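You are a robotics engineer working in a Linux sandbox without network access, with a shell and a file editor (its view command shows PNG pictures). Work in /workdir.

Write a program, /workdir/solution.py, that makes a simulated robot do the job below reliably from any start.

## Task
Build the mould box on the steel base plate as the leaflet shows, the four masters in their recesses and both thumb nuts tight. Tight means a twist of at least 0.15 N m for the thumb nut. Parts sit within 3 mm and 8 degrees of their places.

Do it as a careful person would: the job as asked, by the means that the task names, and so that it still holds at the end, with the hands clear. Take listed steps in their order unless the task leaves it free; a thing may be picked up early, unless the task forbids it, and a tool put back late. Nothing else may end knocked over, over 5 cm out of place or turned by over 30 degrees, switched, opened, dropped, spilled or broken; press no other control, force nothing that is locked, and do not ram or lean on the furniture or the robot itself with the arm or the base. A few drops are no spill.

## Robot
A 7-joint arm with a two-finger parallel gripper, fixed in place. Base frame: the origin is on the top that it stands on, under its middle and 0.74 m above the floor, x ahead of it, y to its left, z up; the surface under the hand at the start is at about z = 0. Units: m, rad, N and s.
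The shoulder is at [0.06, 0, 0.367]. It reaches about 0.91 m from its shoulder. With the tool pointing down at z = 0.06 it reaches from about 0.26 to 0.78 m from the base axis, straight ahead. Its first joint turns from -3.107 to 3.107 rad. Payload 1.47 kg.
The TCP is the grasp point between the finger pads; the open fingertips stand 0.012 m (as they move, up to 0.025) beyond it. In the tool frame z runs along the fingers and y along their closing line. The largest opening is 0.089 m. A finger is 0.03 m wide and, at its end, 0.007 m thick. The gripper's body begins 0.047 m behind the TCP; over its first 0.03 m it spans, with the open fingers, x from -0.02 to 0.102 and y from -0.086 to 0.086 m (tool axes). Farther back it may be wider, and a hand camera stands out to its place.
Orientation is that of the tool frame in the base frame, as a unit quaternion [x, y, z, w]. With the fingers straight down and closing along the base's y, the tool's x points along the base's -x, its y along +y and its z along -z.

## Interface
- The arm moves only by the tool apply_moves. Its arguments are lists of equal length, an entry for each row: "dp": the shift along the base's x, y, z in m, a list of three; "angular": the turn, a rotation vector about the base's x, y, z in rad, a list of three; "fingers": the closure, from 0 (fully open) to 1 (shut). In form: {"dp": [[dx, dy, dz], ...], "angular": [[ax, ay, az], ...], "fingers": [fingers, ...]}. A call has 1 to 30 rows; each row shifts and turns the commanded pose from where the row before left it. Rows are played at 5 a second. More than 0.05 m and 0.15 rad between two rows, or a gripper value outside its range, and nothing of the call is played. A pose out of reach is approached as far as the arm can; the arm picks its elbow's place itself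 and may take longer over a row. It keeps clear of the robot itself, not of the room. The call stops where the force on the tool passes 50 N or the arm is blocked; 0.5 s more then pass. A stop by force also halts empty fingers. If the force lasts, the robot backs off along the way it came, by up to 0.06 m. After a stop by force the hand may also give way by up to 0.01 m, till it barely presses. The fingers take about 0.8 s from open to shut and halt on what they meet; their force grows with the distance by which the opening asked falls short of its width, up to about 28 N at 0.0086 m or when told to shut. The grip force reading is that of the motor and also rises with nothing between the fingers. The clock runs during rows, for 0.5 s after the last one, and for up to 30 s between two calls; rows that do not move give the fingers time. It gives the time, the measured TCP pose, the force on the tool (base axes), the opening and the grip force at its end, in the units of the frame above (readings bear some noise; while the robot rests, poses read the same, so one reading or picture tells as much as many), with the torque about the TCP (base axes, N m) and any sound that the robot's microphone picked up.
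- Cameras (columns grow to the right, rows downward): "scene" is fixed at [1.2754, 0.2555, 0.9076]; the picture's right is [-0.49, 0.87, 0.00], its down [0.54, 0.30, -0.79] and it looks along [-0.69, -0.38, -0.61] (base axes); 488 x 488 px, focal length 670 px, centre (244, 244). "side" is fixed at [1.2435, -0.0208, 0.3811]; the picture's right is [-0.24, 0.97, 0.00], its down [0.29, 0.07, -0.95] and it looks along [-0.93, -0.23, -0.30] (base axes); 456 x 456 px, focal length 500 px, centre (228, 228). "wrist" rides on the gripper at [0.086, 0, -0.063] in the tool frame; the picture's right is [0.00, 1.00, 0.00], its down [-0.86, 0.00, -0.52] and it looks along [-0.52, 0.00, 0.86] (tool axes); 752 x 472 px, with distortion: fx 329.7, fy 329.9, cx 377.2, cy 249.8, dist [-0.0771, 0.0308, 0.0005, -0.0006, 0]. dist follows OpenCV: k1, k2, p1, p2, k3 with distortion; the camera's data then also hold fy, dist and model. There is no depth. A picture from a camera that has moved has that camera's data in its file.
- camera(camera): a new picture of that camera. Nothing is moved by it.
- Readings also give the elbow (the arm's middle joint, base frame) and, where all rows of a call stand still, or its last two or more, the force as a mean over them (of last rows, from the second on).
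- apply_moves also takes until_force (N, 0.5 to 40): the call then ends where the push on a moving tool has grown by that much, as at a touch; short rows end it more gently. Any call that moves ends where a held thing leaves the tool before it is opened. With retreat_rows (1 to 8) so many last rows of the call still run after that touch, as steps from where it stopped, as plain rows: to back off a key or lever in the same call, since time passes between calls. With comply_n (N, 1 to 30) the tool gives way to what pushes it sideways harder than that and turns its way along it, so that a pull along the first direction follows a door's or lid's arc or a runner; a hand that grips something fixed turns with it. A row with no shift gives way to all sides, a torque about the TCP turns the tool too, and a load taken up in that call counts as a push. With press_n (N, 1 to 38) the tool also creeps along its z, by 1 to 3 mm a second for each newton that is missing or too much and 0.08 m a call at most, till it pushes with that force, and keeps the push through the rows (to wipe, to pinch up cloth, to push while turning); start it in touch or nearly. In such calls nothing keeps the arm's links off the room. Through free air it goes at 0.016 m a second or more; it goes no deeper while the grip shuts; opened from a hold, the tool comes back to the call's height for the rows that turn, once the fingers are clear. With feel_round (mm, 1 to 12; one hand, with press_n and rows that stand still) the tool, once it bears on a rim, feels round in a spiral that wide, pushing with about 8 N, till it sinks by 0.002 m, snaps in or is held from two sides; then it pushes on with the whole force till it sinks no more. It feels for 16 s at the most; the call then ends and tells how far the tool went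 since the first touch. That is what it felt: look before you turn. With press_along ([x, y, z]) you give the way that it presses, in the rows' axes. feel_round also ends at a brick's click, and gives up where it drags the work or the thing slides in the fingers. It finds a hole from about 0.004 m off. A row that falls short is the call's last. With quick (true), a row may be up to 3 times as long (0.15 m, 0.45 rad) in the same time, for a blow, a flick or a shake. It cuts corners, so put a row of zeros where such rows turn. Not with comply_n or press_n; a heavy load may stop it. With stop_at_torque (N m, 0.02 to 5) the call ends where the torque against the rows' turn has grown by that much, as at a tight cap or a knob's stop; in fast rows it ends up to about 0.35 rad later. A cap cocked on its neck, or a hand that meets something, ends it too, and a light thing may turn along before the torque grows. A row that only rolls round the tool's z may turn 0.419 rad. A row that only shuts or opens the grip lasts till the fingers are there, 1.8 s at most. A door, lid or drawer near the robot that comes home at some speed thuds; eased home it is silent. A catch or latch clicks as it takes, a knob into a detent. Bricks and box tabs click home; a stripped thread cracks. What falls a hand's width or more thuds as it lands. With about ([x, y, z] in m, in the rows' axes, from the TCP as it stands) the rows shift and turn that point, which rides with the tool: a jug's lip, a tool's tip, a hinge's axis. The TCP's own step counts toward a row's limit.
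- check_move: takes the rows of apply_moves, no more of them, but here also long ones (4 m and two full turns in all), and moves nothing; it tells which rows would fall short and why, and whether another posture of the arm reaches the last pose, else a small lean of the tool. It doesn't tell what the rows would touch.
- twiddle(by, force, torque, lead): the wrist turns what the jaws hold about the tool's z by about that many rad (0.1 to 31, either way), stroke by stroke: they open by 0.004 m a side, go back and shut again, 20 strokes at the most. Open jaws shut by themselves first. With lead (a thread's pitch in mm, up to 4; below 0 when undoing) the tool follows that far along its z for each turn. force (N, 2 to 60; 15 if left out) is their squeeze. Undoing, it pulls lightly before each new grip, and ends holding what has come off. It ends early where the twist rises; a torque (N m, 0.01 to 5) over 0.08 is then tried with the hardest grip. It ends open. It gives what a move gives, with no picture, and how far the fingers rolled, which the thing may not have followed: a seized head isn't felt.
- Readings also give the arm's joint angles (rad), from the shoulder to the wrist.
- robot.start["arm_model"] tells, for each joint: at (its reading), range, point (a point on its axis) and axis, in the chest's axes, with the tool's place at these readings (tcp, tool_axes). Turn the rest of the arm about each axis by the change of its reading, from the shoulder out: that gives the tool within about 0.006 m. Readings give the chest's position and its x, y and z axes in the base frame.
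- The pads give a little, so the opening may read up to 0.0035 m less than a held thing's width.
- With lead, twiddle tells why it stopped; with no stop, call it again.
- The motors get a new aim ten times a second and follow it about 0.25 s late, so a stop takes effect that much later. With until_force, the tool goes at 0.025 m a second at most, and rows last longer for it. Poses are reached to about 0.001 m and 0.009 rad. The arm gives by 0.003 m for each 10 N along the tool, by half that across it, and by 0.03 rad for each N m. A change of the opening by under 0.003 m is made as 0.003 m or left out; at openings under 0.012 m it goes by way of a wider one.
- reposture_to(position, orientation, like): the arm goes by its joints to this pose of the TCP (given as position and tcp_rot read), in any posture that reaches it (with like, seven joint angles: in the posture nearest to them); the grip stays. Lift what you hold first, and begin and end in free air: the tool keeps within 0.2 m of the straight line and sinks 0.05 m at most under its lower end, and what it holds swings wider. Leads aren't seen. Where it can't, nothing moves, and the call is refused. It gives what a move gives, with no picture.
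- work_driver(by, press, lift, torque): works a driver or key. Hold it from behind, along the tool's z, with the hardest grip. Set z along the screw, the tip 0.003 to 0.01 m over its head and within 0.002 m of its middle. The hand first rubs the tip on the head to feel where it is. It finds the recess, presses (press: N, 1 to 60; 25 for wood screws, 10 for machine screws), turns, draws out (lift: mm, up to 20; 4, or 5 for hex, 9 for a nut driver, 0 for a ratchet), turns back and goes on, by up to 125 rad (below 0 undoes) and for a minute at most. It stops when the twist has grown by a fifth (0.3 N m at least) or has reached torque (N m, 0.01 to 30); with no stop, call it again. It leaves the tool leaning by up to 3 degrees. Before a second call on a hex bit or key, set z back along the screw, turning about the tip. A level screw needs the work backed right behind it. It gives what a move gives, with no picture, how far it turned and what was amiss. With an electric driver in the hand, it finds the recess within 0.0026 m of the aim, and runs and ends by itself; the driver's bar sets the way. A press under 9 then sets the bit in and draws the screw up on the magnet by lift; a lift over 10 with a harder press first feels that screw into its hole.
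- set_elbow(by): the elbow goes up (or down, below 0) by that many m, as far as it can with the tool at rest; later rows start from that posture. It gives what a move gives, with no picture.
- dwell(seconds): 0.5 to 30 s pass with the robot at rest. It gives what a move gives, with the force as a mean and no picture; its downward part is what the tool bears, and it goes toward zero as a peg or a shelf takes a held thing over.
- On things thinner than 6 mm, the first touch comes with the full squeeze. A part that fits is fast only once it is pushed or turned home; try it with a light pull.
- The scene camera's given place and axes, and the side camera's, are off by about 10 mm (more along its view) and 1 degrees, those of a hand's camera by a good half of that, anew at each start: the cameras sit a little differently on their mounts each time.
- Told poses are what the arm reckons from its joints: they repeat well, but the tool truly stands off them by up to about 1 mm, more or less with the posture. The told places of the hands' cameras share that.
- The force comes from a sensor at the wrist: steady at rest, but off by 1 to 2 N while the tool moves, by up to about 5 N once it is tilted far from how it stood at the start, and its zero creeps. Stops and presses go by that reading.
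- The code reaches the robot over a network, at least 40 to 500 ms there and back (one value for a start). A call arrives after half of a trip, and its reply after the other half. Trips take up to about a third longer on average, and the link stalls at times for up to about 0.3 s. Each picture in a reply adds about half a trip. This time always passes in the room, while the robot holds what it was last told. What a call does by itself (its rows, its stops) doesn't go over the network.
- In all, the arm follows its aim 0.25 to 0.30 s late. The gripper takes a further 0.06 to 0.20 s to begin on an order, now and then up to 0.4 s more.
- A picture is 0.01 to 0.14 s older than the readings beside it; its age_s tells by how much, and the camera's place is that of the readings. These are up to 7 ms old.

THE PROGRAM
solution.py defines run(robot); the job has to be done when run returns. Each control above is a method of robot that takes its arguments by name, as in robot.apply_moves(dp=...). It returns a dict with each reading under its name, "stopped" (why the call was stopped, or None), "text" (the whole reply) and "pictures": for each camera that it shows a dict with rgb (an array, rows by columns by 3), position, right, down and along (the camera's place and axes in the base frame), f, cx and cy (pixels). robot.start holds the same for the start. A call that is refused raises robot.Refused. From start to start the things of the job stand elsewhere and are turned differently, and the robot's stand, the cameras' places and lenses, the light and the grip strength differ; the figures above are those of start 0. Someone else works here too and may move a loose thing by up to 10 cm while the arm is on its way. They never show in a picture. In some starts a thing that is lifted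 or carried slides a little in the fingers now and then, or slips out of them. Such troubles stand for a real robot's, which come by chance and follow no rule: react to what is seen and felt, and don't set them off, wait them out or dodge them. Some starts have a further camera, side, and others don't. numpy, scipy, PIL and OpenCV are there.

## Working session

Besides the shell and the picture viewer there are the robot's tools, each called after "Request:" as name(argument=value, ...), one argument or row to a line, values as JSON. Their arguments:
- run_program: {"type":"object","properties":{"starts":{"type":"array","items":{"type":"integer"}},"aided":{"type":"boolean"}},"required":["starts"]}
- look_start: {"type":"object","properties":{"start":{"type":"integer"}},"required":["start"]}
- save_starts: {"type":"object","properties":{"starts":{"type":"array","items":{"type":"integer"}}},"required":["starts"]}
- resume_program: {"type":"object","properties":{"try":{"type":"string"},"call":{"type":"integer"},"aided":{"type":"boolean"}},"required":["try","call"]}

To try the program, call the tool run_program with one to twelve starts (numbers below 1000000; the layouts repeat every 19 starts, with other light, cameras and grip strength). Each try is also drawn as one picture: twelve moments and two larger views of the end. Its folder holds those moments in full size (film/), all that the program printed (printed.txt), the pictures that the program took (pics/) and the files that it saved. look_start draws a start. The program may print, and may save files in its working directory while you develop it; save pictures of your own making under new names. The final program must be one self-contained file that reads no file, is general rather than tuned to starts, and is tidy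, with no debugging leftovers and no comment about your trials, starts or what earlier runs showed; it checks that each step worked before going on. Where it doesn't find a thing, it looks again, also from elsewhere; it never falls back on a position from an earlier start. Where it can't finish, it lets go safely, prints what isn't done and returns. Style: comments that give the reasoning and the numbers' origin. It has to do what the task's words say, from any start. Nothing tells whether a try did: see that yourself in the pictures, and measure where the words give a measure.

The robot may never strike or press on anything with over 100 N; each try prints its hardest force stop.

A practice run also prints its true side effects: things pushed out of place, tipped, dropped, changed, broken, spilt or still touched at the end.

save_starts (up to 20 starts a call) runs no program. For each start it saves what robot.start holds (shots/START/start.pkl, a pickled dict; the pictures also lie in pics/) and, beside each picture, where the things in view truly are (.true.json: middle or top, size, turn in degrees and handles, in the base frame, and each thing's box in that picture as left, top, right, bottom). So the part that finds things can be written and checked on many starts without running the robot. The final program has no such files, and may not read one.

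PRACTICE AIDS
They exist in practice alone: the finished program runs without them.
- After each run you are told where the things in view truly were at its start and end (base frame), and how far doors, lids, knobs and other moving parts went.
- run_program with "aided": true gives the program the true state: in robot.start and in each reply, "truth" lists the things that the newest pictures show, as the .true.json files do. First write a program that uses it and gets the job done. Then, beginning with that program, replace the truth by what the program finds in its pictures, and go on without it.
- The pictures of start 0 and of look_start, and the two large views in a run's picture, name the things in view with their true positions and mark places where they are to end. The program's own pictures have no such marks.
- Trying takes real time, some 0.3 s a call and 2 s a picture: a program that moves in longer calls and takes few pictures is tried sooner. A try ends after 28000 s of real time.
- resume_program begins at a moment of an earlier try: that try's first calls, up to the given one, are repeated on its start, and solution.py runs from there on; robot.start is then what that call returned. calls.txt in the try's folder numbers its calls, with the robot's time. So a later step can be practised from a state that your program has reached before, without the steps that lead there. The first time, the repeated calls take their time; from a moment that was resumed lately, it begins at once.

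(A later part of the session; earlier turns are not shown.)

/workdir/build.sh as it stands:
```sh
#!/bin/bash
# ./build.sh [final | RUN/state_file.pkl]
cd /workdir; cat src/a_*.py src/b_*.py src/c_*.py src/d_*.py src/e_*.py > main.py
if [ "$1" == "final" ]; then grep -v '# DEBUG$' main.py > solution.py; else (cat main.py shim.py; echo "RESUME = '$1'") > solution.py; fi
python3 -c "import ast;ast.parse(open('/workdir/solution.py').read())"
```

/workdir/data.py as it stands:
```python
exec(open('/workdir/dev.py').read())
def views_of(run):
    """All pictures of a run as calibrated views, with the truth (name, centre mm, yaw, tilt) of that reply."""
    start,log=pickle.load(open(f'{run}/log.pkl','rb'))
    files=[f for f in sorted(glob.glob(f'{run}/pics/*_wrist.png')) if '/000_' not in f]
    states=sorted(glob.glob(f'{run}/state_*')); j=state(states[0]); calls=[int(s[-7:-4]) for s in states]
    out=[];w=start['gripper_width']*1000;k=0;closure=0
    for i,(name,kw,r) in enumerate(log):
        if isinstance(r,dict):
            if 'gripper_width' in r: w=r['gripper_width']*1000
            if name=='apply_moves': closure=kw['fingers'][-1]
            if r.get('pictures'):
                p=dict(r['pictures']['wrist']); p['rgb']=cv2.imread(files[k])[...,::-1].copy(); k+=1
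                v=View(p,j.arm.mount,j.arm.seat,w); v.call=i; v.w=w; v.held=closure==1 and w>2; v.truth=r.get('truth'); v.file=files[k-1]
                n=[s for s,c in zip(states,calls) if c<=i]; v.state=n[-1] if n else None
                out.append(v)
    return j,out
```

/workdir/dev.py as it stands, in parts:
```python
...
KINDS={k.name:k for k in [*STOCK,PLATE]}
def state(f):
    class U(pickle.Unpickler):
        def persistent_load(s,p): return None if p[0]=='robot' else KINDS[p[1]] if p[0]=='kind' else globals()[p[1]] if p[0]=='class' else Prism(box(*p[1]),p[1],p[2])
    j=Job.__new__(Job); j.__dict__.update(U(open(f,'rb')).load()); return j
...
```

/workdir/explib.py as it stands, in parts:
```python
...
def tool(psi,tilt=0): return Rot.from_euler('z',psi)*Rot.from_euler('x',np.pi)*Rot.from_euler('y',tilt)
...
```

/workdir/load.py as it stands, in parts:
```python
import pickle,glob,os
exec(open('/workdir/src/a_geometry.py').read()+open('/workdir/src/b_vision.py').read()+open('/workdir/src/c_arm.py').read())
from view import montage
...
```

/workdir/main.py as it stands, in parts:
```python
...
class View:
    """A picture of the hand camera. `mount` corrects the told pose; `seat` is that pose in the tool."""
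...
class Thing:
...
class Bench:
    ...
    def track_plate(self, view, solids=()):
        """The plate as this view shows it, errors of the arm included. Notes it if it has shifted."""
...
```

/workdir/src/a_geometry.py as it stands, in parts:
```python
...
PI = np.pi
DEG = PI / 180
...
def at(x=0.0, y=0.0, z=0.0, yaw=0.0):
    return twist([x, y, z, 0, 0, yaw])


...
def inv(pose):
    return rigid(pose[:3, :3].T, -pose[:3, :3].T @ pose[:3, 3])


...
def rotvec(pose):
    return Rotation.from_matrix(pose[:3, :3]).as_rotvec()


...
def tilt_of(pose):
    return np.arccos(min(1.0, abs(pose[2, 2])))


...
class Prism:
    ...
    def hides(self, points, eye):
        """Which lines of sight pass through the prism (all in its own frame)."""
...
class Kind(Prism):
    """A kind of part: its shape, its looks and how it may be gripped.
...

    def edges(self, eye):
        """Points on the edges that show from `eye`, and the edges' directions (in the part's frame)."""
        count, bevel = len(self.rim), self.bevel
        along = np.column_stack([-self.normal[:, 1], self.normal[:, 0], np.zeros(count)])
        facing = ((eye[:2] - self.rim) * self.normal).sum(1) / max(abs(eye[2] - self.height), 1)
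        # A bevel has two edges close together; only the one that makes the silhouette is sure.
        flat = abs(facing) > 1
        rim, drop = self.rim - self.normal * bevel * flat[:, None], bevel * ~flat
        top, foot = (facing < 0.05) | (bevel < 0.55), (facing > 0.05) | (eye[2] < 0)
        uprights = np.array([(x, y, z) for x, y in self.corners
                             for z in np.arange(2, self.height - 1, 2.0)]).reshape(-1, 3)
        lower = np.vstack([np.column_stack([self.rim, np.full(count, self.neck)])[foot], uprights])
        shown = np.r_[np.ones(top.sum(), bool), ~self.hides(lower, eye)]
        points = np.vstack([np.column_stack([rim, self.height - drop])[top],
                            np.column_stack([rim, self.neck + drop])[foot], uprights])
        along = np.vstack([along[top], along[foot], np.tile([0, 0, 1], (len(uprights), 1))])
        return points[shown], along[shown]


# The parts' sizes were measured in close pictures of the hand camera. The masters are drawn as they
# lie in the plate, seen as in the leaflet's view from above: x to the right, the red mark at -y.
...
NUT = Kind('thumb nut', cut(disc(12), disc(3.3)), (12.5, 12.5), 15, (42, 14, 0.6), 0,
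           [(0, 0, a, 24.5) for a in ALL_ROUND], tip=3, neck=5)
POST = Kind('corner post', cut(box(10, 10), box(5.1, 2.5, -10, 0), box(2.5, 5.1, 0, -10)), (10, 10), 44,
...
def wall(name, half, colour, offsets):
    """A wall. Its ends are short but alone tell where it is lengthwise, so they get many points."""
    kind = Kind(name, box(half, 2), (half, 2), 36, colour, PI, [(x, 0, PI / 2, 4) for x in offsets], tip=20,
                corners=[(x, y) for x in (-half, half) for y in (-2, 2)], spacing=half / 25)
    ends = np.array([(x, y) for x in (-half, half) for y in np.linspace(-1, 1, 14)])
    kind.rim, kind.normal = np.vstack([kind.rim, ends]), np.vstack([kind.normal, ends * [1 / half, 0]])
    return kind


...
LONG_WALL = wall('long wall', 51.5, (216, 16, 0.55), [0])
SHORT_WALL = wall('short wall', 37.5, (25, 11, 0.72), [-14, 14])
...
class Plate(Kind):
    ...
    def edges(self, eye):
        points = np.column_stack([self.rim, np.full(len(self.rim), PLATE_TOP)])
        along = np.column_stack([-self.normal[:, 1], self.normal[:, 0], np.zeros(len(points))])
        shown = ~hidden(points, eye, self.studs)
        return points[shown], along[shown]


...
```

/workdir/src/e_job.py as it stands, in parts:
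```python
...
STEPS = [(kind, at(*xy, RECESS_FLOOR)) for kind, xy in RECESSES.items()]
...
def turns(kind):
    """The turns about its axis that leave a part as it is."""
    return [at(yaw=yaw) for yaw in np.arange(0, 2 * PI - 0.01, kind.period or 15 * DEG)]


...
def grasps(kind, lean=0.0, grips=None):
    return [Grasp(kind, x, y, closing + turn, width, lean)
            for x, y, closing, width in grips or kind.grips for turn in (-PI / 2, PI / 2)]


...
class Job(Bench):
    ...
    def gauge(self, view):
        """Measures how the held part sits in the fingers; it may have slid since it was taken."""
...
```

View /workdir/pics/a.png

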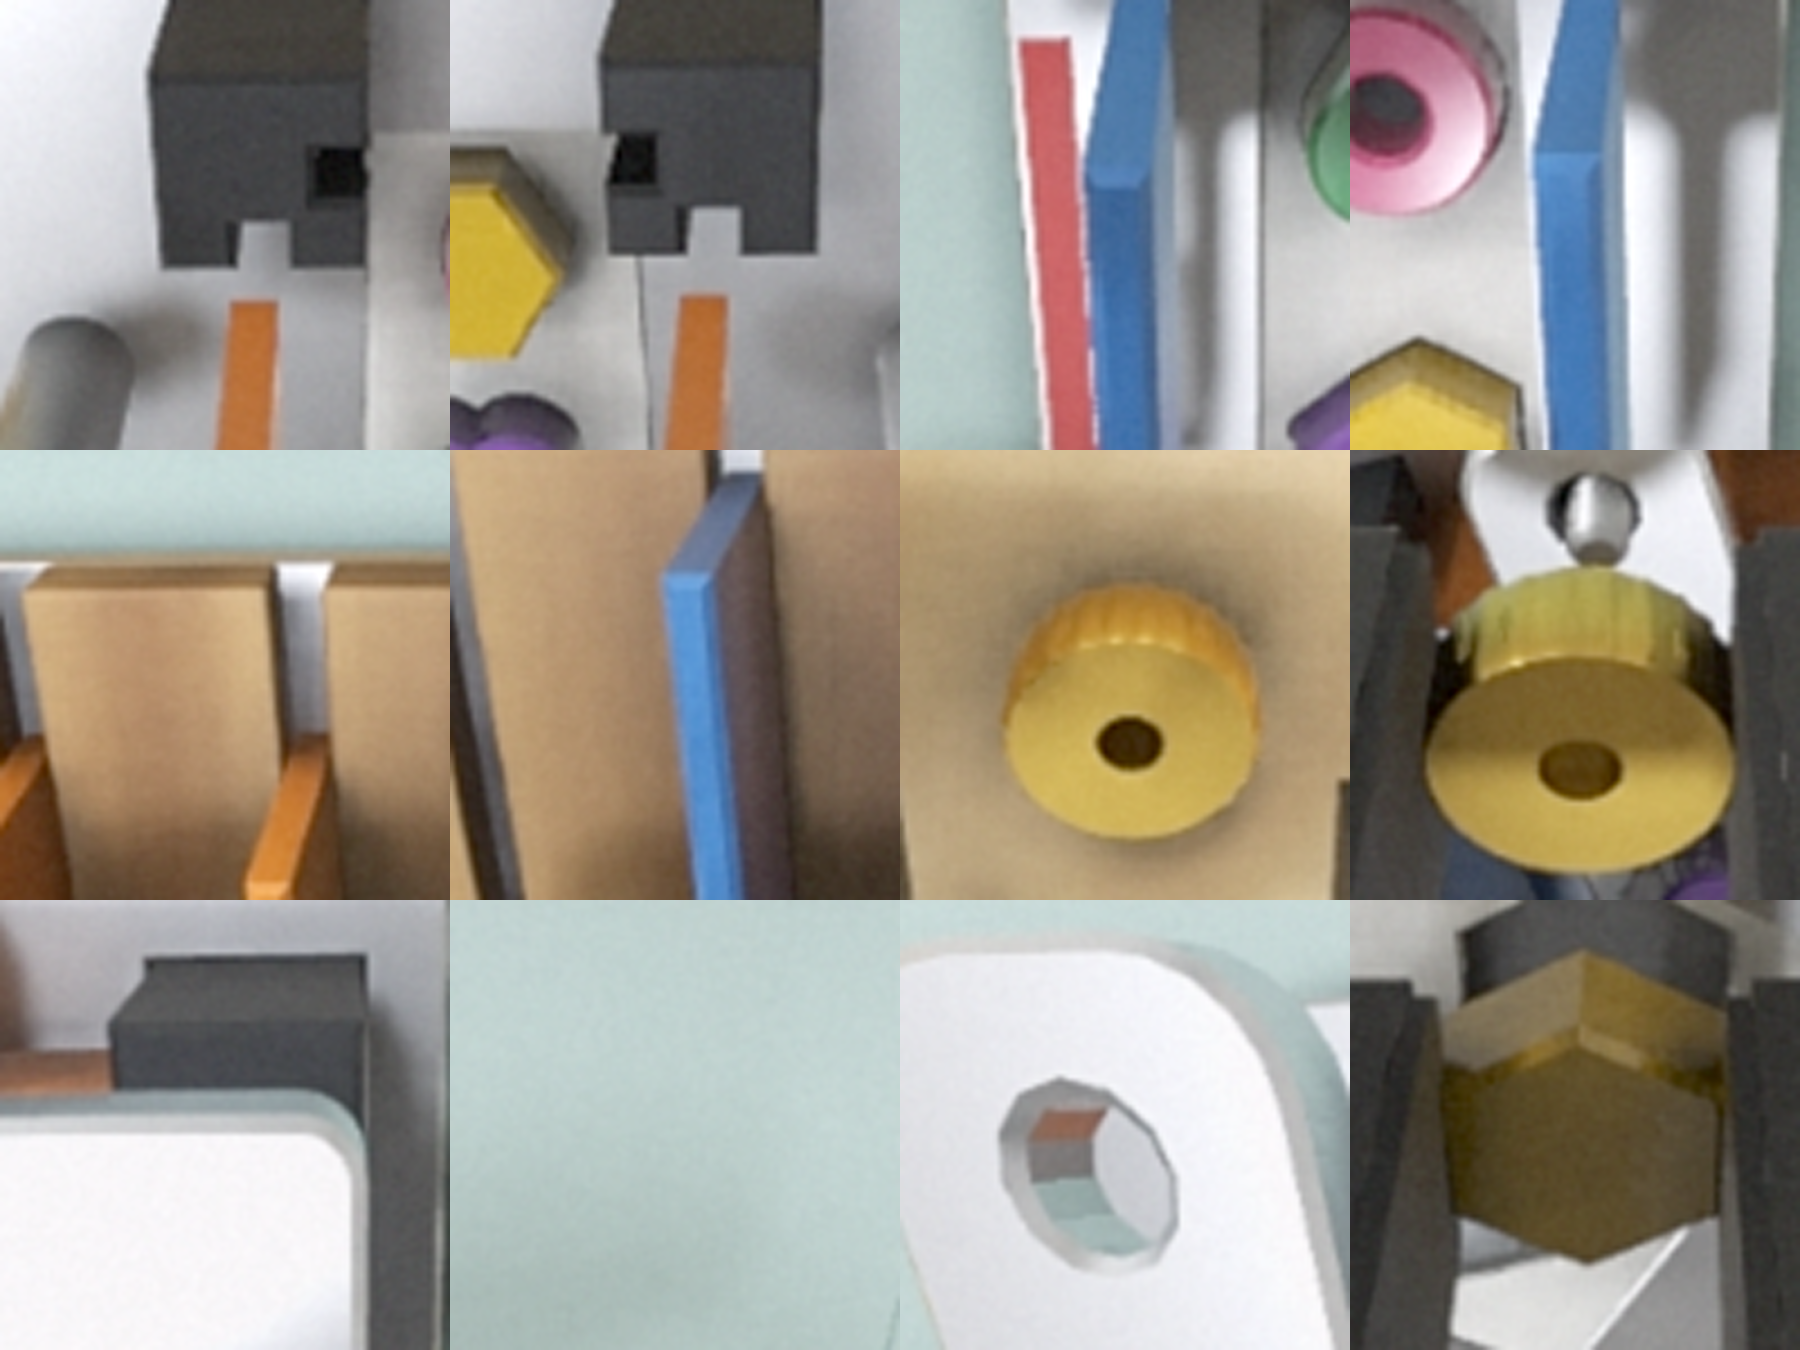

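```bash
cd /workdir && cp -r src src_v1 && python3 - <<'E'
s=open('src/a_geometry.py').read()
a=s.index('    def edges(self, eye):\n        """Points on the edges that show'); b=s.index('# The parts\' sizes were measured')
s=s[:a]+'''    def edges(self, eye):
        """Points on the edges that show from `eye`, and the edges' directions (in the part's frame)."""
        count, bevel = len(self.rim), self.bevel
        outward, upward = ((eye[:2] - self.rim) * self.normal).sum(1), eye[2] - self.height
        side, top, slope = outward > 0, upward > 0, outward + upward > 0
        # Only the top is bevelled. Of a bevel's two close edges, the one in the silhouette is sure.
        rims = [(self.rim - self.normal * bevel, self.height, slope != top),
                (self.rim, self.height - bevel, (slope != side) | (side & top & (bevel == 0))),
                (self.rim, self.neck, side | (eye[2] < self.neck))]
        along = np.column_stack([-self.normal[:, 1], self.normal[:, 0], np.zeros(count)])
        uprights = np.array([(x, y, z) for x, y in self.corners
                             for z in np.arange(2, self.height - 1, 2.0)]).reshape(-1, 3)
        points = np.vstack([np.column_stack([rim, np.full(count, z)])[shown] for rim, z, shown in rims] + [uprights])
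        along = np.vstack([along[shown] for _, _, shown in rims] + [np.tile([0, 0, 1], (len(uprights), 1))])
        shown = points[:, 2] >= self.height - bevel if top else np.zeros(len(points), bool)
        shown[~shown] = ~self.hides(points[~shown], eye)
        return points[shown], along[shown]


'''+s[b:]
s=s.replace("for x in offsets], tip=20,\n","for x in offsets], tip=20, bevel=0.8,\n")
open('src/a_geometry.py','w').write(s)
E
./build.sh
cat > mk.py <<'E'
exec(open('data.py').read())
# cache of held / near views with truth
def tpose(t):
    k=KINDS.get(t['name']); 
    if k is None: return None
    off={'teardrop master':-PI/2}.get(t['name'],0)
    return at(t['centre'][0]*1000,t['centre'][1]*1000,t['centre'][2]*1000-k.height/2,t['yaw']*DEG+off)
if __name__=='__main__':
  out=[]
  for run in sorted(glob.glob('runs/014_*')+glob.glob('runs/012_*')):
    j,V=views_of(run); 
    for a,v in zip(V,V[1:]):
        if v.held and not a.held:
            out.append((run,v.state,[(u.picture,u.w,u.truth,u.call) for u in (a,v)]))
  pickle.dump(out,open('/tmp/held.pkl','wb')); print(len(out))
E
python3 mk.py
cat > t19.py <<'E'
__name__='x'; exec(open('mk.py').read())
if os.environ.get('OLD'): 
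    src=open('src_v1/a_geometry.py').read(); a=src.index('    def edges(self, eye):\n        """Points on the edges that show'); b=src.index('# The parts\' sizes were measured')
    exec('class K:\n'+src[a:b]); Kind.edges=K.edges; LONG_WALL.bevel=SHORT_WALL.bevel=0
import io,contextlib,collections
D=pickle.load(open('/tmp/held.pkl','rb')); R=collections.defaultdict(list)
for run,st,pics in D:
    j=state(st); kind,goal=STEPS[len(j.built)]
    near,v=[View(p,j.arm.mount,j.arm.seat,w) for p,w,_,_ in pics]; T=pics[1][2]
    c=[tpose(t) for t in T if t['name']==kind.name and t['tilt']==0]; pl=[t for t in T if t['name'].startswith('moulding')]
    if not c or not pl: continue
    true=min(c,key=lambda p:np.linalg.norm(p[:3,3]-v.tool[:3,3])); plt=at(*np.array(pl[0]['centre'][:2])*1000,0,pl[0]['yaw']*DEG)
    rel=inv(v.tool)@true
    opts=[inv(g.tool)@t for g in grasps(kind) for t in (turns(kind) if kind.period else [np.eye(4)])]
    nom=min(opts,key=lambda o:np.linalg.norm((o-rel)[:2,3])+(20*np.linalg.norm(rotvec(o@inv(rel))) if kind.period else 0))
    if np.linalg.norm((nom-rel)[:2,3])>2.5: print('skip',run,kind.name,(nom-rel)[:3,3].round(1)); continue
    j.load=Thing(kind,nom); j.loose=[t for t in j.loose if t.kind is not kind]
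    buf=io.StringIO()
    with contextlib.redirect_stdout(buf):
        j.gauge(v); p=j.track_plate(v,[(kind,v.tool@j.load.pose)])
    est=v.tool@j.load.pose
    e=v.tool[:3,:3].T@((est-true)[:3,3]-(p-plt)[:3,3]); e0=v.tool[:3,:3].T@((v.tool@nom-true)[:3,3]-(p-plt)[:3,3])
    R[kind.name].append([*e,*e0,tilt_of(est)/DEG,float(buf.getvalue().split()[1])])
    if np.abs(e).max()>1.6: print(run,kind.name,e.round(1),e0.round(1),buf.getvalue()[:70])
for k,x in R.items(): x=np.array(x); print(f'{k:16s}',len(x),'mean',x.mean(0).round(2),'sd',x.std(0).round(2))
E
(OLD=1 python3 t19.py > /tmp/old.txt &) ; python3 t19.py; sleep 5; echo OLD; tail -9 /tmp/old.txt
```

```text
201
runs/012_start0 hexagon master [-2.7  0.1  2.1] [ 0.7 -0.5  0.5]   held 0.64 0.97 [-3.4  0.7  1.6] [0.  1.3 0. ] plate 0.71 [ 0. -0.  0
runs/012_start0 heart master [-1.7  0.4  1.7] [ 1.1 -0.3  0.3]   held 0.55 0.74 [-2.8  0.7  1.4] [-0.   1.2 -0.3] plate 0.81 [-0.1  0
runs/012_start0 ring master [-2.4  0.3  1.9] [ 0.4 -0.3  0.2]   held 0.57 0.78 [-2.8  0.6  1.7] [-0.   0.7  0. ] plate 0.71 [-0.3  0
runs/012_start0 corner post [-2.  -0.1  1.1] [-0.7 -0.8  0.6]   held 0.85 0.92 [-1.3  0.7  0.5] [ 0.1 -0.2 -0.3] plate 0.68 [ 0.2 -0
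runs/012_start0 corner post [-1.7  0.2  1.2] [ 0.5 -0.4  0.4]   held 0.80 0.87 [-2.2  0.6  0.8] [ 0.2 -0.3  0.1] plate 0.73 [0.1 0.1
runs/012_start1 hexagon master [-2.2  0.1  2. ] [ 1.2 -0.1  0.1]   held 0.54 0.96 [-3.4  0.1  1.9] [-0.   1.6  0.2] plate 0.71 [ 0.  -0
runs/012_start1 heart master [-2.4 -0.3  2.3] [ 0.5 -0.3  0.2]   held 0.51 0.79 [-3.  -0.   2.1] [0.  0.8 0.4] plate 0.79 [-0.5  0.  
runs/012_start1 ring master [-1.9 -0.3  1.7] [ 1.  -0.5 -0.1]   held 0.59 0.81 [-2.9  0.2  1.8] [-0.   1.3  0. ] plate 0.69 [-0.3 -0
runs/012_start1 corner post [-2.7 -0.1  1. ] [-0.9 -0.3  0.6]   held 0.71 0.78 [-1.8  0.2  0.4] [ 0.  -0.1  0.5] plate 0.76 [ 0.5 -0
skip runs/012_start1 short wall [ 114.  -247.6  -57. ]
runs/012_start2 hexagon master [-2.3  0.2  1.8] [ 0.  -0.  -0.5]   held 0.73 0.97 [-2.3  0.2  2.3] [0.  0.4 0.2] plate 0.82 [-0.3 -0.2 
runs/012_start2 heart master [-2.2  0.6  2.5] [-0.4  0.4  0.2]   held 0.63 0.85 [-1.9  0.1  2.3] [ 0.   1.  -0.2] plate 0.81 [-0.5 -0
runs/012_start2 ring master [-3.  -0.4  2.2] [-0.1 -0.4 -0.2]   held 0.63 0.85 [-2.9  0.1  2.4] [-0.  -0.3 -0. ] plate 0.76 [-0.4 -0
runs/012_start2 corner post [-1.7  0.4  0.8] [-0.4  0.2  0.3]   held 0.84 0.91 [-1.2  0.2  0.5] [ 0.1 -0.2  0.4] plate 0.83 [-0.4 -0
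runs/012_start2 corner post [-2.5  0.3  0.9] [-1.8  0.1  0.4]   held 0.89 0.96 [-0.7  0.2  0.6] [ 0.1 -0.2  0.6] plate 0.74 [ 0.5 -0
skip runs/012_start2 short wall [ -18.3 -267.2  -58.3]
runs/012_start4 hexagon master [-2.5  0.2  2.5] [ 0.1  0.5 -0. ]   held 0.60 0.96 [-2.6 -0.3  2.5] [ 0.   0.9 -0.1] plate 0.75 [-0.6  0
runs/012_start4 heart master [-2.4  0.4  1.9] [ 0.3  0.8 -0.1]   held 0.56 0.79 [-2.6 -0.4  2. ] [0.  1.  0.2] plate 0.77 [-0.2  0.7 
runs/012_start4 ring master [-3.3 -0.2  2.2] [-0.6  0.  -0.5]   held 0.56 0.83 [-2.7 -0.3  2.8] [ 0.   0.4 -0. ] plate 0.71 [-0.6 -0
runs/012_start5 hexagon master [-2.3  0.9  1.5] [-0.   0.5 -0.5]   held 0.69 0.96 [-2.3  0.4  2. ] [ 0.   0.4 -0.3] plate 0.61 [ 0.3 -0
runs/012_start5 heart master [-2.3  0.1  1.6] [-0.2 -0.3  0.4]   held 0.59 0.72 [-2.1  0.4  1.2] [ 0.   0.2 -0.1] plate 0.74 [ 0.2 -0
runs/012_start5 ring master [-2.3  0.   2. ] [ 0.3 -0.3 -0.3]   held 0.52 0.71 [-2.7  0.3  2.3] [-0.  -0.6 -0. ] plate 0.65 [-0.2 -0
runs/012_start6 hexagon master [-1.8  0.5  1.3] [ 0.4  0.7 -4.8]   held 0.25 0.94 [-2.1 -0.2  6.1] [0.  1.1 0.2] plate 0.79 [0.2 0.3 0.
runs/012_start6 heart master [-1.6  0.1  2. ] [1.4 0.6 0.3]   held 0.54 0.73 [-3.  -0.5  1.7] [0.  1.4 0.4] plate 0.80 [-0.2  0.3 
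runs/012_start6 ring master [-1.7 -0.4  1.4] [ 0.3 -0.1  0.2]   held 0.71 0.84 [-2.1 -0.3  1.2] [ 0.   1.3 -0. ] plate 0.68 [-0.2  0
runs/012_start6 corner post [-1.7 -0.5  2.1] [ 0.2 -0.2 -0.6]   held 0.71 0.81 [-1.9 -0.3  2.7] [-0.1  0.2  0.6] plate 0.68 [ 0.  -0
runs/012_start7 hexagon master [-3.3 -0.1  2.8] [-0.5  0.1  0.1]   held 0.65 0.83 [-2.8 -0.2  2.7] [-0.  -0.1 -0.1] plate 0.62 [-0.3  0
runs/012_start7 heart master [-2.9  0.3  3. ] [-0.1  0.2 -0.3]   held 0.51 0.70 [-2.8  0.1  3.3] [0.  0.5 0.5] plate 0.75 [0.2 0.5 0.
runs/012_start7 ring master [-1.7 -0.5  1.7] [ 0.3 -0.4  0.5]   held 0.64 0.74 [-1.9 -0.   1.2] [ 0.   1.2 -0. ] plate 0.63 [-0.3 -0
runs/012_start7 corner post [-2.3 -0.   1.8] [-1.5 -0.2  0.9]   held 0.72 0.79 [-0.9  0.2  0.9] [ 0.2 -0.3  0.2] plate 0.73 [-0.2 -0
runs/012_start8 hexagon master [-2.7 -0.1  1.5] [ 0.  -0.3 -0.3]   held 0.68 0.98 [-2.7  0.2  1.8] [0.  1.  0.2] plate 0.70 [-0.2 -0.2 
runs/012_start8 heart master [-2.2 -0.8  2.4] [ 0.3 -0.9 -0.1]   held 0.53 0.82 [-2.5  0.1  2.4] [-0.   1.   0.6] plate 0.78 [-0.2  0
runs/012_start8 ring master [-2.3  0.2  2.1] [-0.1  0.1  0.2]   held 0.69 0.84 [-2.2  0.1  2. ] [ 0.   0.4 -0. ] plate 0.70 [ 0.2 -0
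runs/012_start8 corner post [-2.4  0.3  1.6] [-0.8  0.1  0.8]   held 0.72 0.79 [-1.7  0.2  0.8] [ 0.1 -0.2  0.2] plate 0.76 [ 0.4 -0
runs/014_start10 hexagon master [-2.3  0.2  1.7] [ 0.1 -0.2  0.1]   held 0.79 0.97 [-2.3  0.5  1.6] [ 0.   0.7 -0.1] plate 0.80 [-0.   0
runs/014_start10 ring master [-2.3  0.3  1.9] [-0.3 -0.1 -0.1]   held 0.62 0.86 [-2.   0.4  1.9] [-0.   1.7  0. ] plate 0.65 [-0.1 -0
runs/014_start10 corner post [-1.6 -0.1  1. ] [-0.  -0.5  0. ]   held 0.72 0.79 [-1.6  0.4  0.9] [ 0.2 -0.4 -0.2] plate 0.73 [0.  0.1
skip runs/014_start10 thumb nut [146.3 194.3 -77.1]
runs/014_start11 hexagon master [-2.4 -0.1  2.8] [-0.2 -0.5  0.8]   held 0.71 0.93 [-2.2  0.4  2. ] [-0.   0.4 -0.3] plate 0.67 [-0.5 -0
runs/014_start11 heart master [-1.9  0.4  1.8] [0.2 0.  0.1]   held 0.58 0.71 [-2.1  0.4  1.7] [-0.  -0.2 -0.6] plate 0.67 [-0.3 -0
runs/014_start11 ring master [-2.  -0.1  1.8] [-0.9 -0.4  0.4]   held 0.63 0.76 [-1.1  0.4  1.4] [ 0.   1.3 -0. ] plate 0.58 [-0.4  0
runs/014_start11 corner post [-1.8 -0.5  1.5] [-0.5 -1.1  1. ]   held 0.71 0.78 [-1.2  0.6  0.5] [ 0.  -0.1 -0.5] plate 0.64 [-0.4 -0
runs/014_start11 corner post [-2.  -0.1  1.8] [-1.1 -0.6  1.1]   held 0.71 0.78 [-0.9  0.5  0.7] [ 0.1 -0.2 -0.2] plate 0.66 [ 0.5 -0
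skip runs/014_start11 thumb nut [-119.5  117.3  -12.2]
runs/014_start12 hexagon master [-2.3  0.8  1.7] [-0.6  1.1 -0.4]   held 0.59 0.87 [-1.7 -0.3  2.1] [ 0.   1.1 -1. ] plate 0.63 [-0.5  0
runs/014_start12 heart master [-2.4  0.3  2.8] [-0.2  0.6  0.2]   held 0.51 0.65 [-2.2 -0.3  2.6] [ 0.   0.7 -0.4] plate 0.75 [-0.1  0
runs/014_start12 corner post [-2.   0.4  0.8] [-0.4  0.9  0.1]   held 0.78 0.85 [-1.6 -0.5  0.8] [-0.  -0.3  0.1] plate 0.63 [-0.2  0
runs/014_start12 corner post [-1.7  0.4  0.6] [-0.   0.9 -0.5]   held 0.72 0.79 [-1.7 -0.5  1.1] [-0.1 -0.4  0.1] plate 0.77 [-0.4  0
skip runs/014_start12 thumb nut [101.7  16.7 -77.2]
skip runs/014_start12 thumb nut [-41.7 160.4 -12.9]
runs/014_start13 hexagon master [-2.3  0.3  1.2] [-0.4  0.7 -0.7]   held 0.70 0.97 [-1.9 -0.3  1.9] [ 0.   1.4 -0.3] plate 0.79 [-0.2  0
runs/014_start13 teardrop master [-2.5  0.6  1.8] [-0.5  0.5  0.1]   held 0.59 0.67 [-2.   0.1  1.7] [ 0.   0.2 -0.3] plate 0.78 [ 0.   0
runs/014_start13 heart master [-2.3  0.6  2.3] [ 0.2  0.8 -0.1]   held 0.61 0.89 [-2.5 -0.2  2.4] [ 0.   0.3 -0.1] plate 0.73 [-0.4 -0
runs/014_start13 ring master [-2.3  0.2  1.8] [-0.6  0.5 -0.9]   held 0.63 0.88 [-1.7 -0.3  2.6] [-0.   0.7  0. ] plate 0.72 [-0.3 -0
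skip runs/014_start13 corner post [-2.4  1.3 -0.3]
runs/014_start13 corner post [-1.6  0.2  0.7] [-0.2  0.6 -0. ]   held 0.85 0.92 [-1.4 -0.4  0.7] [-0.1 -0.3  0.2] plate 0.79 [-0.7  0
skip runs/014_start13 thumb nut [-144.1   83.4  -12. ]
runs/014_start14 hexagon master [-2.5  0.5  2.3] [-0.   0.1  0.6]   held 0.77 0.95 [-2.4  0.3  1.6] [ 0.   0.7 -0.1] plate 0.80 [-0.2  0
runs/014_start14 teardrop master [-2.5  0.1  1.8] [-0.5 -0.   0.4]   held 0.74 0.88 [-2.   0.2  1.4] [0.  0.2 0.7] plate 0.75 [-0.6  0.3 
runs/014_start14 heart master [-2.4  0.7  2.1] [0.3 0.4 0.3]   held 0.54 0.76 [-2.7  0.3  1.8] [ 0.   1.2 -0.4] plate 0.80 [0.1 0.1
runs/014_start14 ring master [-2.  -0.3  1.5] [-0.1 -0.5 -0.5]   held 0.70 0.87 [-1.9  0.3  2. ] [ 0.  1. -0.] plate 0.64 [-0.6  0.2 
runs/014_start14 corner post [-2.   0.   1.1] [-0.1 -0.2  0.2]   held 0.85 0.92 [-1.8  0.3  0.9] [ 0.2 -0.4  0.1] plate 0.71 [-0.  -0
runs/014_start14 corner post [-1.9  0.4  0.6] [-0.3  0.1 -0.3]   held 0.77 0.84 [-1.6  0.3  0.9] [ 0.2 -0.3 -0.4] plate 0.65 [-0.   0
skip runs/014_start14 short wall [ 3.3 -0.5  0.8]
runs/014_start15 hexagon master [-2.6  0.4  1.3] [ 0.6  0.7 -0.2]   held 0.57 0.97 [-3.2 -0.3  1.5] [-0.   1.8 -0. ] plate 0.78 [0.1 0.3
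runs/014_start15 heart master [-1.9 -0.   1. ] [ 1.4  0.2 -0.3]   held 0.63 0.88 [-3.3 -0.2  1.3] [0.  1.  0.1] plate 0.71 [-0.2 -0.5 
runs/014_start15 ring master [-2.6 -0.2  1.3] [-0.4 -0.  -0.2]   held 0.65 0.82 [-2.2 -0.1  1.5] [-0.   1.6  0. ] plate 0.70 [ 0.1 -0
runs/014_start15 corner post [-1.7 -0.5  0.7] [-0.2 -0.3 -0.3]   held 0.80 0.87 [-1.4 -0.2  1. ] [-0.1 -0.2 -0.4] plate 0.74 [ 0.2  0
runs/014_start15 corner post [-2.   0.1  0.8] [-0.6  0.4  0.1]   held 0.84 0.91 [-1.4 -0.3  0.6] [-0.  -0.1 -0.5] plate 0.76 [ 0.3 -0
skip runs/014_start15 short wall [4.7 0.2 0. ]
runs/014_start16 hexagon master [-2.5 -0.1  2.3] [-0.3 -0.2 -0. ]   held 0.58 0.96 [-2.2  0.1  2.4] [ 0.   1.3 -0.1] plate 0.63 [0.  0.2
runs/014_start16 heart master [-2.5  0.3  1.7] [-1.1  0.2 -0.1]   held 0.68 0.78 [-1.4  0.1  1.8] [-0.  -0.1  0.3] plate 0.68 [ 0.1 -0
runs/014_start16 ring master [-1.8 -0.4  2.2] [ 0.2 -0.4  0.7]   held 0.59 0.80 [-1.9  0.   1.5] [ 0.   1.7 -0. ] plate 0.63 [ 0.2 -0
runs/014_start16 corner post [-3.3 -0.8  2.5] [-0.4 -1.   0.5]   held 0.62 0.70 [-2.8  0.2  2.1] [-0.   0.6  0.2] plate 0.64 [ 0.1 -0
runs/014_start16 corner post [-2.6  0.2  1. ] [-1.4  0.1 -0.1]   held 0.70 0.77 [-1.2  0.1  1.1] [ 0.  -0.2  0.4] plate 0.66 [0.7 0.1
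runs/014_start16 corner post [-1.6 -0.1  1.2] [ 0.6 -0.1  0.2]   held 0.70 0.77 [-2.3  0.   1. ] [ 0.  -0.3  0.4] plate 0.68 [-0.8  0
runs/014_start16 corner post [-1.7 -0.4  1.2] [-0.6 -0.5 -0. ]   held 0.75 0.82 [-1.1  0.1  1.2] [-0.  -0.2  0. ] plate 0.76 [-0.3 -0
skip runs/014_start16 long wall [13.   0.   0.1]
runs/014_start17 hexagon master [-2.8 -0.5  2.1] [-0.6 -0.6  0.4]   held 0.76 0.98 [-2.2  0.1  1.7] [-0.  1. -0.] plate 0.70 [-0.4 -0.7 
runs/014_start17 teardrop master [-2.3 -0.7  2.2] [ 0.9 -0.8  0.8]   held 0.64 0.79 [-3.2  0.1  1.4] [ 0.   0.2 -2.2] plate 0.79 [-0.3  0
runs/014_start17 heart master [-2.4 -0.3  1.7] [ 0.1 -0.5  0.1]   held 0.67 0.83 [-2.5  0.2  1.6] [-0.   0.3 -0.3] plate 0.81 [-0.3 -0
runs/014_start17 corner post [-1.7  0.1  1.1] [ 0.1 -0.1  0.5]   held 0.81 0.88 [-1.8  0.2  0.6] [ 0.2 -0.2  0.1] plate 0.73 [-0.4 -0
runs/014_start17 corner post [-2.7  0.2  1. ] [-0.9  0.1  0.4]   held 0.80 0.87 [-1.8  0.1  0.7] [-0.  -0.1 -0.1] plate 0.78 [ 0.5 -0
skip runs/014_start17 long wall [11.5  0.2  0.6]
runs/014_start18 hexagon master [-2.7 -0.1  2.5] [ 0.4 -0.4 -1.7]   held 0.49 0.94 [-3.2  0.3  4.2] [-0.   0.6  0.2] plate 0.80 [-0.2  0
runs/014_start18 heart master [-2.2 -0.1  1.5] [ 0.4 -0.4  0.1]   held 0.75 0.88 [-2.5  0.3  1.5] [-0.   0.   0.1] plate 0.76 [-0.3 -0
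runs/014_start18 ring master [-1.8 -0.2  1.6] [ 0.2 -0.6  0.4]   held 0.71 0.85 [-2.   0.4  1.2] [-0.   1.9  0. ] plate 0.74 [-0.7  0
runs/014_start18 corner post [-1.5 -0.   1.7] [ 0.4 -0.5  1.2]   held 0.82 0.89 [-1.9  0.5  0.5] [ 0.2 -0.2 -0.3] plate 0.69 [-0.4 -0
runs/014_start18 corner post [-2.2 -0.3  1.3] [-0.8 -0.8  0.4]   held 0.81 0.88 [-1.4  0.5  1. ] [ 0.1 -0.4  0.1] plate 0.78 [ 0.3 -0
runs/014_start18 corner post [-1.7 -0.3  1.9] [-0.8 -0.7  1.3]   held 0.80 0.87 [-0.8  0.4  0.6] [ 0.2 -0.2 -0.4] plate 0.81 [-0.4 -0
runs/014_start18 thumb nut [-1.8  0.2  0.3] [-0.6 -0.2  0.1]   held 0.89 0.96 [-1.2  0.5  0.3] [ 0.   0.2 -0. ] plate 0.81 [0.5 0. 
skip runs/014_start18 thumb nut [-142.7   82.3  -13.6]
runs/014_start5 hexagon master [-2.5  0.8  2.3] [-0.2  0.5  0.1]   held 0.64 0.96 [-2.3  0.3  2.2] [ 0.   0.4 -0.1] plate 0.61 [ 0.  -0
runs/014_start5 heart master [-2.6  0.3  1.8] [-0.2 -0.1 -0.1]   held 0.54 0.74 [-2.4  0.4  1.9] [-0.   0.  -0.3] plate 0.75 [ 0.2 -0
runs/014_start5 ring master [-1.9 -0.3  1.4] [ 0.7 -0.7 -0. ]   held 0.61 0.76 [-2.7  0.3  1.5] [ 0.   0.7 -0. ] plate 0.62 [-0.5 -0
runs/014_start5 corner post [-2.2  0.9  0.9] [-0.2  0.5 -2.9]   held 0.44 0.71 [-2.   0.4  3.8] [ 0.1 -0.4 -0.4] plate 0.66 [ 0.4  0
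runs/014_start9 hexagon master [-2.4  0.4  2. ] [-0.1  0.1  0.6]   held 0.83 0.98 [-2.3  0.3  1.4] [0.  0.7 0.1] plate 0.73 [-0.1 -0.1 
runs/014_start9 heart master [-2.6  0.   1.7] [-0.3 -0.2 -0.1]   held 0.56 0.74 [-2.2  0.2  1.8] [ 0.   1.1 -0.3] plate 0.79 [-0.4  0
runs/014_start9 ring master [-1.9  0.4  0.6] [ 0.   0.2 -0.6]   held 0.70 0.86 [-1.9  0.3  1.3] [-0.   1.9  0. ] plate 0.72 [-0.2 -0
runs/014_start9 corner post [-2.  -0.1  1.4] [-0.7 -0.6  1.2]   held 0.76 0.83 [-1.3  0.4  0.2] [ 0.1 -0.1 -0.6] plate 0.73 [ 0.2 -0
skip runs/014_start9 short wall [ 7.4 -0.1  0.4]
hexagon master   19 mean [-2.47  0.23  1.98  0.03  0.11 -0.31  0.95  0.64] sd [0.31 0.36 0.47 0.46 0.48 1.2  0.44 0.13]
teardrop master  17 mean [-0.55 -0.02  0.51  0.72 -0.12  0.13  0.22  0.74] sd [0.95 0.41 0.78 0.73 0.36 0.41 0.09 0.07]
heart master     19 mean [-2.24  0.18  1.97  0.23  0.07  0.05  0.69  0.59] sd [0.35 0.36 0.48 0.61 0.45 0.21 0.45 0.07]
ring master      19 mean [-2.06 -0.11  1.63  0.   -0.21 -0.07  1.31  0.64] sd [0.58 0.27 0.47 0.46 0.31 0.39 0.71 0.06]
corner post      60 mean [-1.57  0.01  0.98 -0.01 -0.18  0.12  0.31  0.76] sd [0.57 0.36 0.49 0.71 0.47 0.75 0.15 0.07]
short wall       14 mean [-1.07  0.19  0.53 -0.11  0.01  0.29  0.26  0.81] sd [0.29 0.37 0.38 0.68 0.26 0.25 0.14 0.1 ]
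long wall        18 mean [-0.5   0.13  0.14 -0.05 -0.05 -0.28  0.22  0.81] sd [0.52 0.36 0.42 0.73 0.42 1.21 0.13 0.05]
clamp frame      9 mean [-0.13  0.02 -0.07  0.27  0.15  0.16  0.29  0.63] sd [0.29 0.37 0.62 0.44 0.38 0.55 0.14 0.05]
thumb nut        12 mean [-0.94  0.02  0.74 -0.3  -0.16  0.5   0.31  0.8 ] sd [0.64 0.49 0.4  0.78 0.43 0.42 0.17 0.06]
OLD
hexagon master   19 mean [-0.28  0.27  0.24  0.03  0.11 -0.31  0.21  0.86] sd [0.31 0.33 0.38 0.46 0.48 1.2  0.1  0.15]
teardrop master  17 mean [ 0.39 -0.   -0.11  0.72 -0.12  0.13  0.2   0.76] sd [0.49 0.41 0.39 0.73 0.37 0.41 0.09 0.06]
heart master     19 mean [0.07 0.16 0.12 0.23 0.07 0.05 0.14 0.76] sd [0.35 0.31 0.26 0.61 0.45 0.21 0.08 0.08]
ring master      19 mean [-0.16 -0.11  0.12  0.   -0.21 -0.07  0.22  0.8 ] sd [0.31 0.28 0.33 0.46 0.31 0.39 0.12 0.04]
corner post      60 mean [-0.04  0.02  0.29 -0.01 -0.18  0.12  0.58  0.73] sd [0.57 0.36 0.63 0.71 0.48 0.75 0.69 0.08]
short wall       14 mean [-1.45  0.19  1.13 -0.11  0.01  0.29  0.64  0.74] sd [0.5  0.36 0.79 0.68 0.26 0.25 0.31 0.09]
long wall        18 mean [-0.62  0.12  0.49 -0.05 -0.05 -0.28  0.43  0.77] sd [0.54 0.36 0.53 0.73 0.42 1.21 0.19 0.06]
clamp frame      9 mean [-0.04  0.1  -0.05  0.27  0.15  0.16  0.23  0.75] sd [0.24 0.3  0.47 0.44 0.39 0.55 0.11 0.05]
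thumb nut        12 mean [-0.95  0.01  0.76 -0.3  -0.16  0.5   0.3   0.81] sd [0.64 0.49 0.4  0.78 0.43 0.42 0.17 0.06]
```

```bash
cd /workdir && python3 - <<'E'
s=open('src/a_geometry.py').read()
a=s.index('    def edges(self, eye):\n        """Points on the edges that show'); b=s.index('# The parts\' sizes were measured')
s=s[:a]+'''    def edges(self, eye):
        """Points on the edges that show from `eye`, and the edges' directions (in the part's frame)."""
        outward = ((eye[:2] - self.rim) * self.normal).sum(1)
        tangent = np.column_stack([-self.normal[:, 1], self.normal[:, 0], np.zeros(len(outward))])
        points, along, bare = [], [], []
        for level, up in ((self.height, 1), (self.neck, -1)):
            # A bevel has two edges close together; only the one that makes the silhouette is sure.
            rise = up * (eye[2] - level)
            side, slope, end = outward > 0, outward + rise > 0, rise > 0
            for inset, drop, shown in ((1, 0, slope != end), (0, 1, slope != side), (0.5, 0.5, side & end & self.sharp)):
                rim = (self.rim - self.normal * inset * self.bevel)[shown]
                points.append(np.column_stack([rim, np.full(len(rim), level - up * drop * self.bevel)]))
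                along.append(tangent[shown])
                bare += [end] * len(rim)
        uprights = np.array([(x, y, z) for x, y in self.corners
                             for z in np.arange(2, self.height - 1, 2.0)]).reshape(-1, 3)
        points, along = np.vstack([*points, uprights]), np.vstack([*along, np.tile([0, 0, 1], (len(uprights), 1))])
        shown = np.array(bare + [False] * len(uprights), bool)
        shown[~shown] = ~self.hides(points[~shown], eye)
        return points[shown], along[shown]

    @property
    def sharp(self):
        return self.bevel < 0.6


'''+s[b:]
s=s.replace("tip=3, neck=5)","tip=3, bevel=0.5, neck=5)")
open('src/a_geometry.py','w').write(s)
s=open('t19.py').read()
s=s.replace("import io,","exec(os.environ.get('X',''))\nimport io,").replace("if np.abs(e).max()>1.6","if os.environ.get('V') and np.abs(e).max()>1.4").replace("print('skip',run,kind.name,(nom-rel)[:3,3].round(1)); ","")
s=s.replace("    near,v=","    if os.environ.get('K','') not in kind.name: continue\n    near,v=")
open('t19.py','w').write(s)
E
./build.sh; (X="LONG_WALL.bevel=SHORT_WALL.bevel=1.2" K=wall python3 t19.py > /tmp/a.txt; X="NUT.bevel=0.9" K=nut python3 t19.py >> /tmp/a.txt ) & V=1 python3 t19.py; wait; cat /tmp/a.txt
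```

```text
runs/012_start6 corner post [-0.4 -0.4  1.6] [ 0.2 -0.2 -0.6]   held 0.74 0.82 [-0.5 -0.2  2.2] [-0.2  1.3  0.9] plate 0.68 [ 0.  -0
runs/014_start12 long wall [ 1.6  0.6 -0.7] [ 1.9  1.  -0.8]   held 0.78 0.85 [-0.3 -0.4  0.1] [-0.  -0.1 -0.2] plate 0.78 [-2.1  0
runs/014_start16 corner post [-2.  -0.8  2.2] [-0.4 -1.   0.5]   held 0.62 0.69 [-1.6  0.1  1.7] [-0.   2.   0.3] plate 0.64 [ 0.1 -0
runs/014_start16 corner post [-1.4  0.2  0.4] [-1.3  0.1 -0.1]   held 0.70 0.77 [-0.1  0.1  0.6] [0.1 0.1 0.3] plate 0.65 [0.7 0.1 0.
runs/014_start16 corner post [-0.9 -0.1  1.5] [ 0.6 -0.1  0.2]   held 0.67 0.75 [-1.6  0.1  1.3] [0.  1.5 0.1] plate 0.68 [-0.8  0.2 
runs/014_start16 corner post [-1.2 -0.4  2.1] [-0.6 -0.5 -0. ]   held 0.70 0.79 [-0.6  0.1  2.1] [-0.   2.7  0.1] plate 0.76 [-0.3 -0
runs/014_start17 corner post [-1.5  0.3  0.3] [-0.9  0.1  0.4]   held 0.75 0.82 [-0.6  0.3 -0. ] [-0.1  0.3 -0.5] plate 0.78 [ 0.5 -0
hexagon master   19 mean [-0.28  0.27  0.24  0.03  0.11 -0.31  0.21  0.86] sd [0.32 0.33 0.38 0.46 0.48 1.2  0.1  0.15]
teardrop master  17 mean [ 0.4  -0.   -0.12  0.72 -0.12  0.13  0.2   0.77] sd [0.49 0.41 0.4  0.73 0.37 0.41 0.09 0.06]
heart master     19 mean [0.07 0.16 0.11 0.23 0.07 0.05 0.14 0.77] sd [0.35 0.31 0.26 0.61 0.45 0.21 0.08 0.08]
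ring master      19 mean [-0.15 -0.11  0.11  0.   -0.21 -0.07  0.22  0.8 ] sd [0.32 0.28 0.33 0.46 0.31 0.39 0.12 0.05]
corner post      60 mean [-0.47  0.03  0.46 -0.01 -0.18  0.12  0.4   0.77] sd [0.56 0.36 0.57 0.71 0.48 0.75 0.42 0.08]
short wall       14 mean [-0.7   0.25  0.4  -0.11  0.01  0.29  0.21  0.84] sd [0.27 0.25 0.31 0.68 0.26 0.25 0.11 0.05]
long wall        18 mean [-0.25  0.13  0.09 -0.05 -0.05 -0.28  0.23  0.82] sd [0.51 0.36 0.43 0.73 0.42 1.21 0.12 0.05]
clamp frame      9 mean [-0.04  0.11 -0.06  0.27  0.15  0.15  0.24  0.73] sd [0.24 0.32 0.52 0.44 0.39 0.55 0.14 0.06]
thumb nut        12 mean [-0.43  0.04  0.13 -0.3  -0.15  0.5   0.2   0.74] sd [0.59 0.49 0.4  0.78 0.43 0.42 0.13 0.06]
short wall       14 mean [-0.47  0.25  0.16 -0.11  0.01  0.29  0.2   0.84] sd [0.27 0.25 0.3  0.68 0.26 0.25 0.08 0.05]
long wall        18 mean [-0.09  0.13 -0.06 -0.05 -0.05 -0.28  0.24  0.82] sd [0.5  0.36 0.44 0.73 0.42 1.21 0.11 0.05]
thumb nut        12 mean [ 0.49  0.05 -0.98 -0.3  -0.15  0.5   2.05  0.55] sd [1.05 0.5  0.72 0.78 0.44 0.42 1.05 0.09]
```

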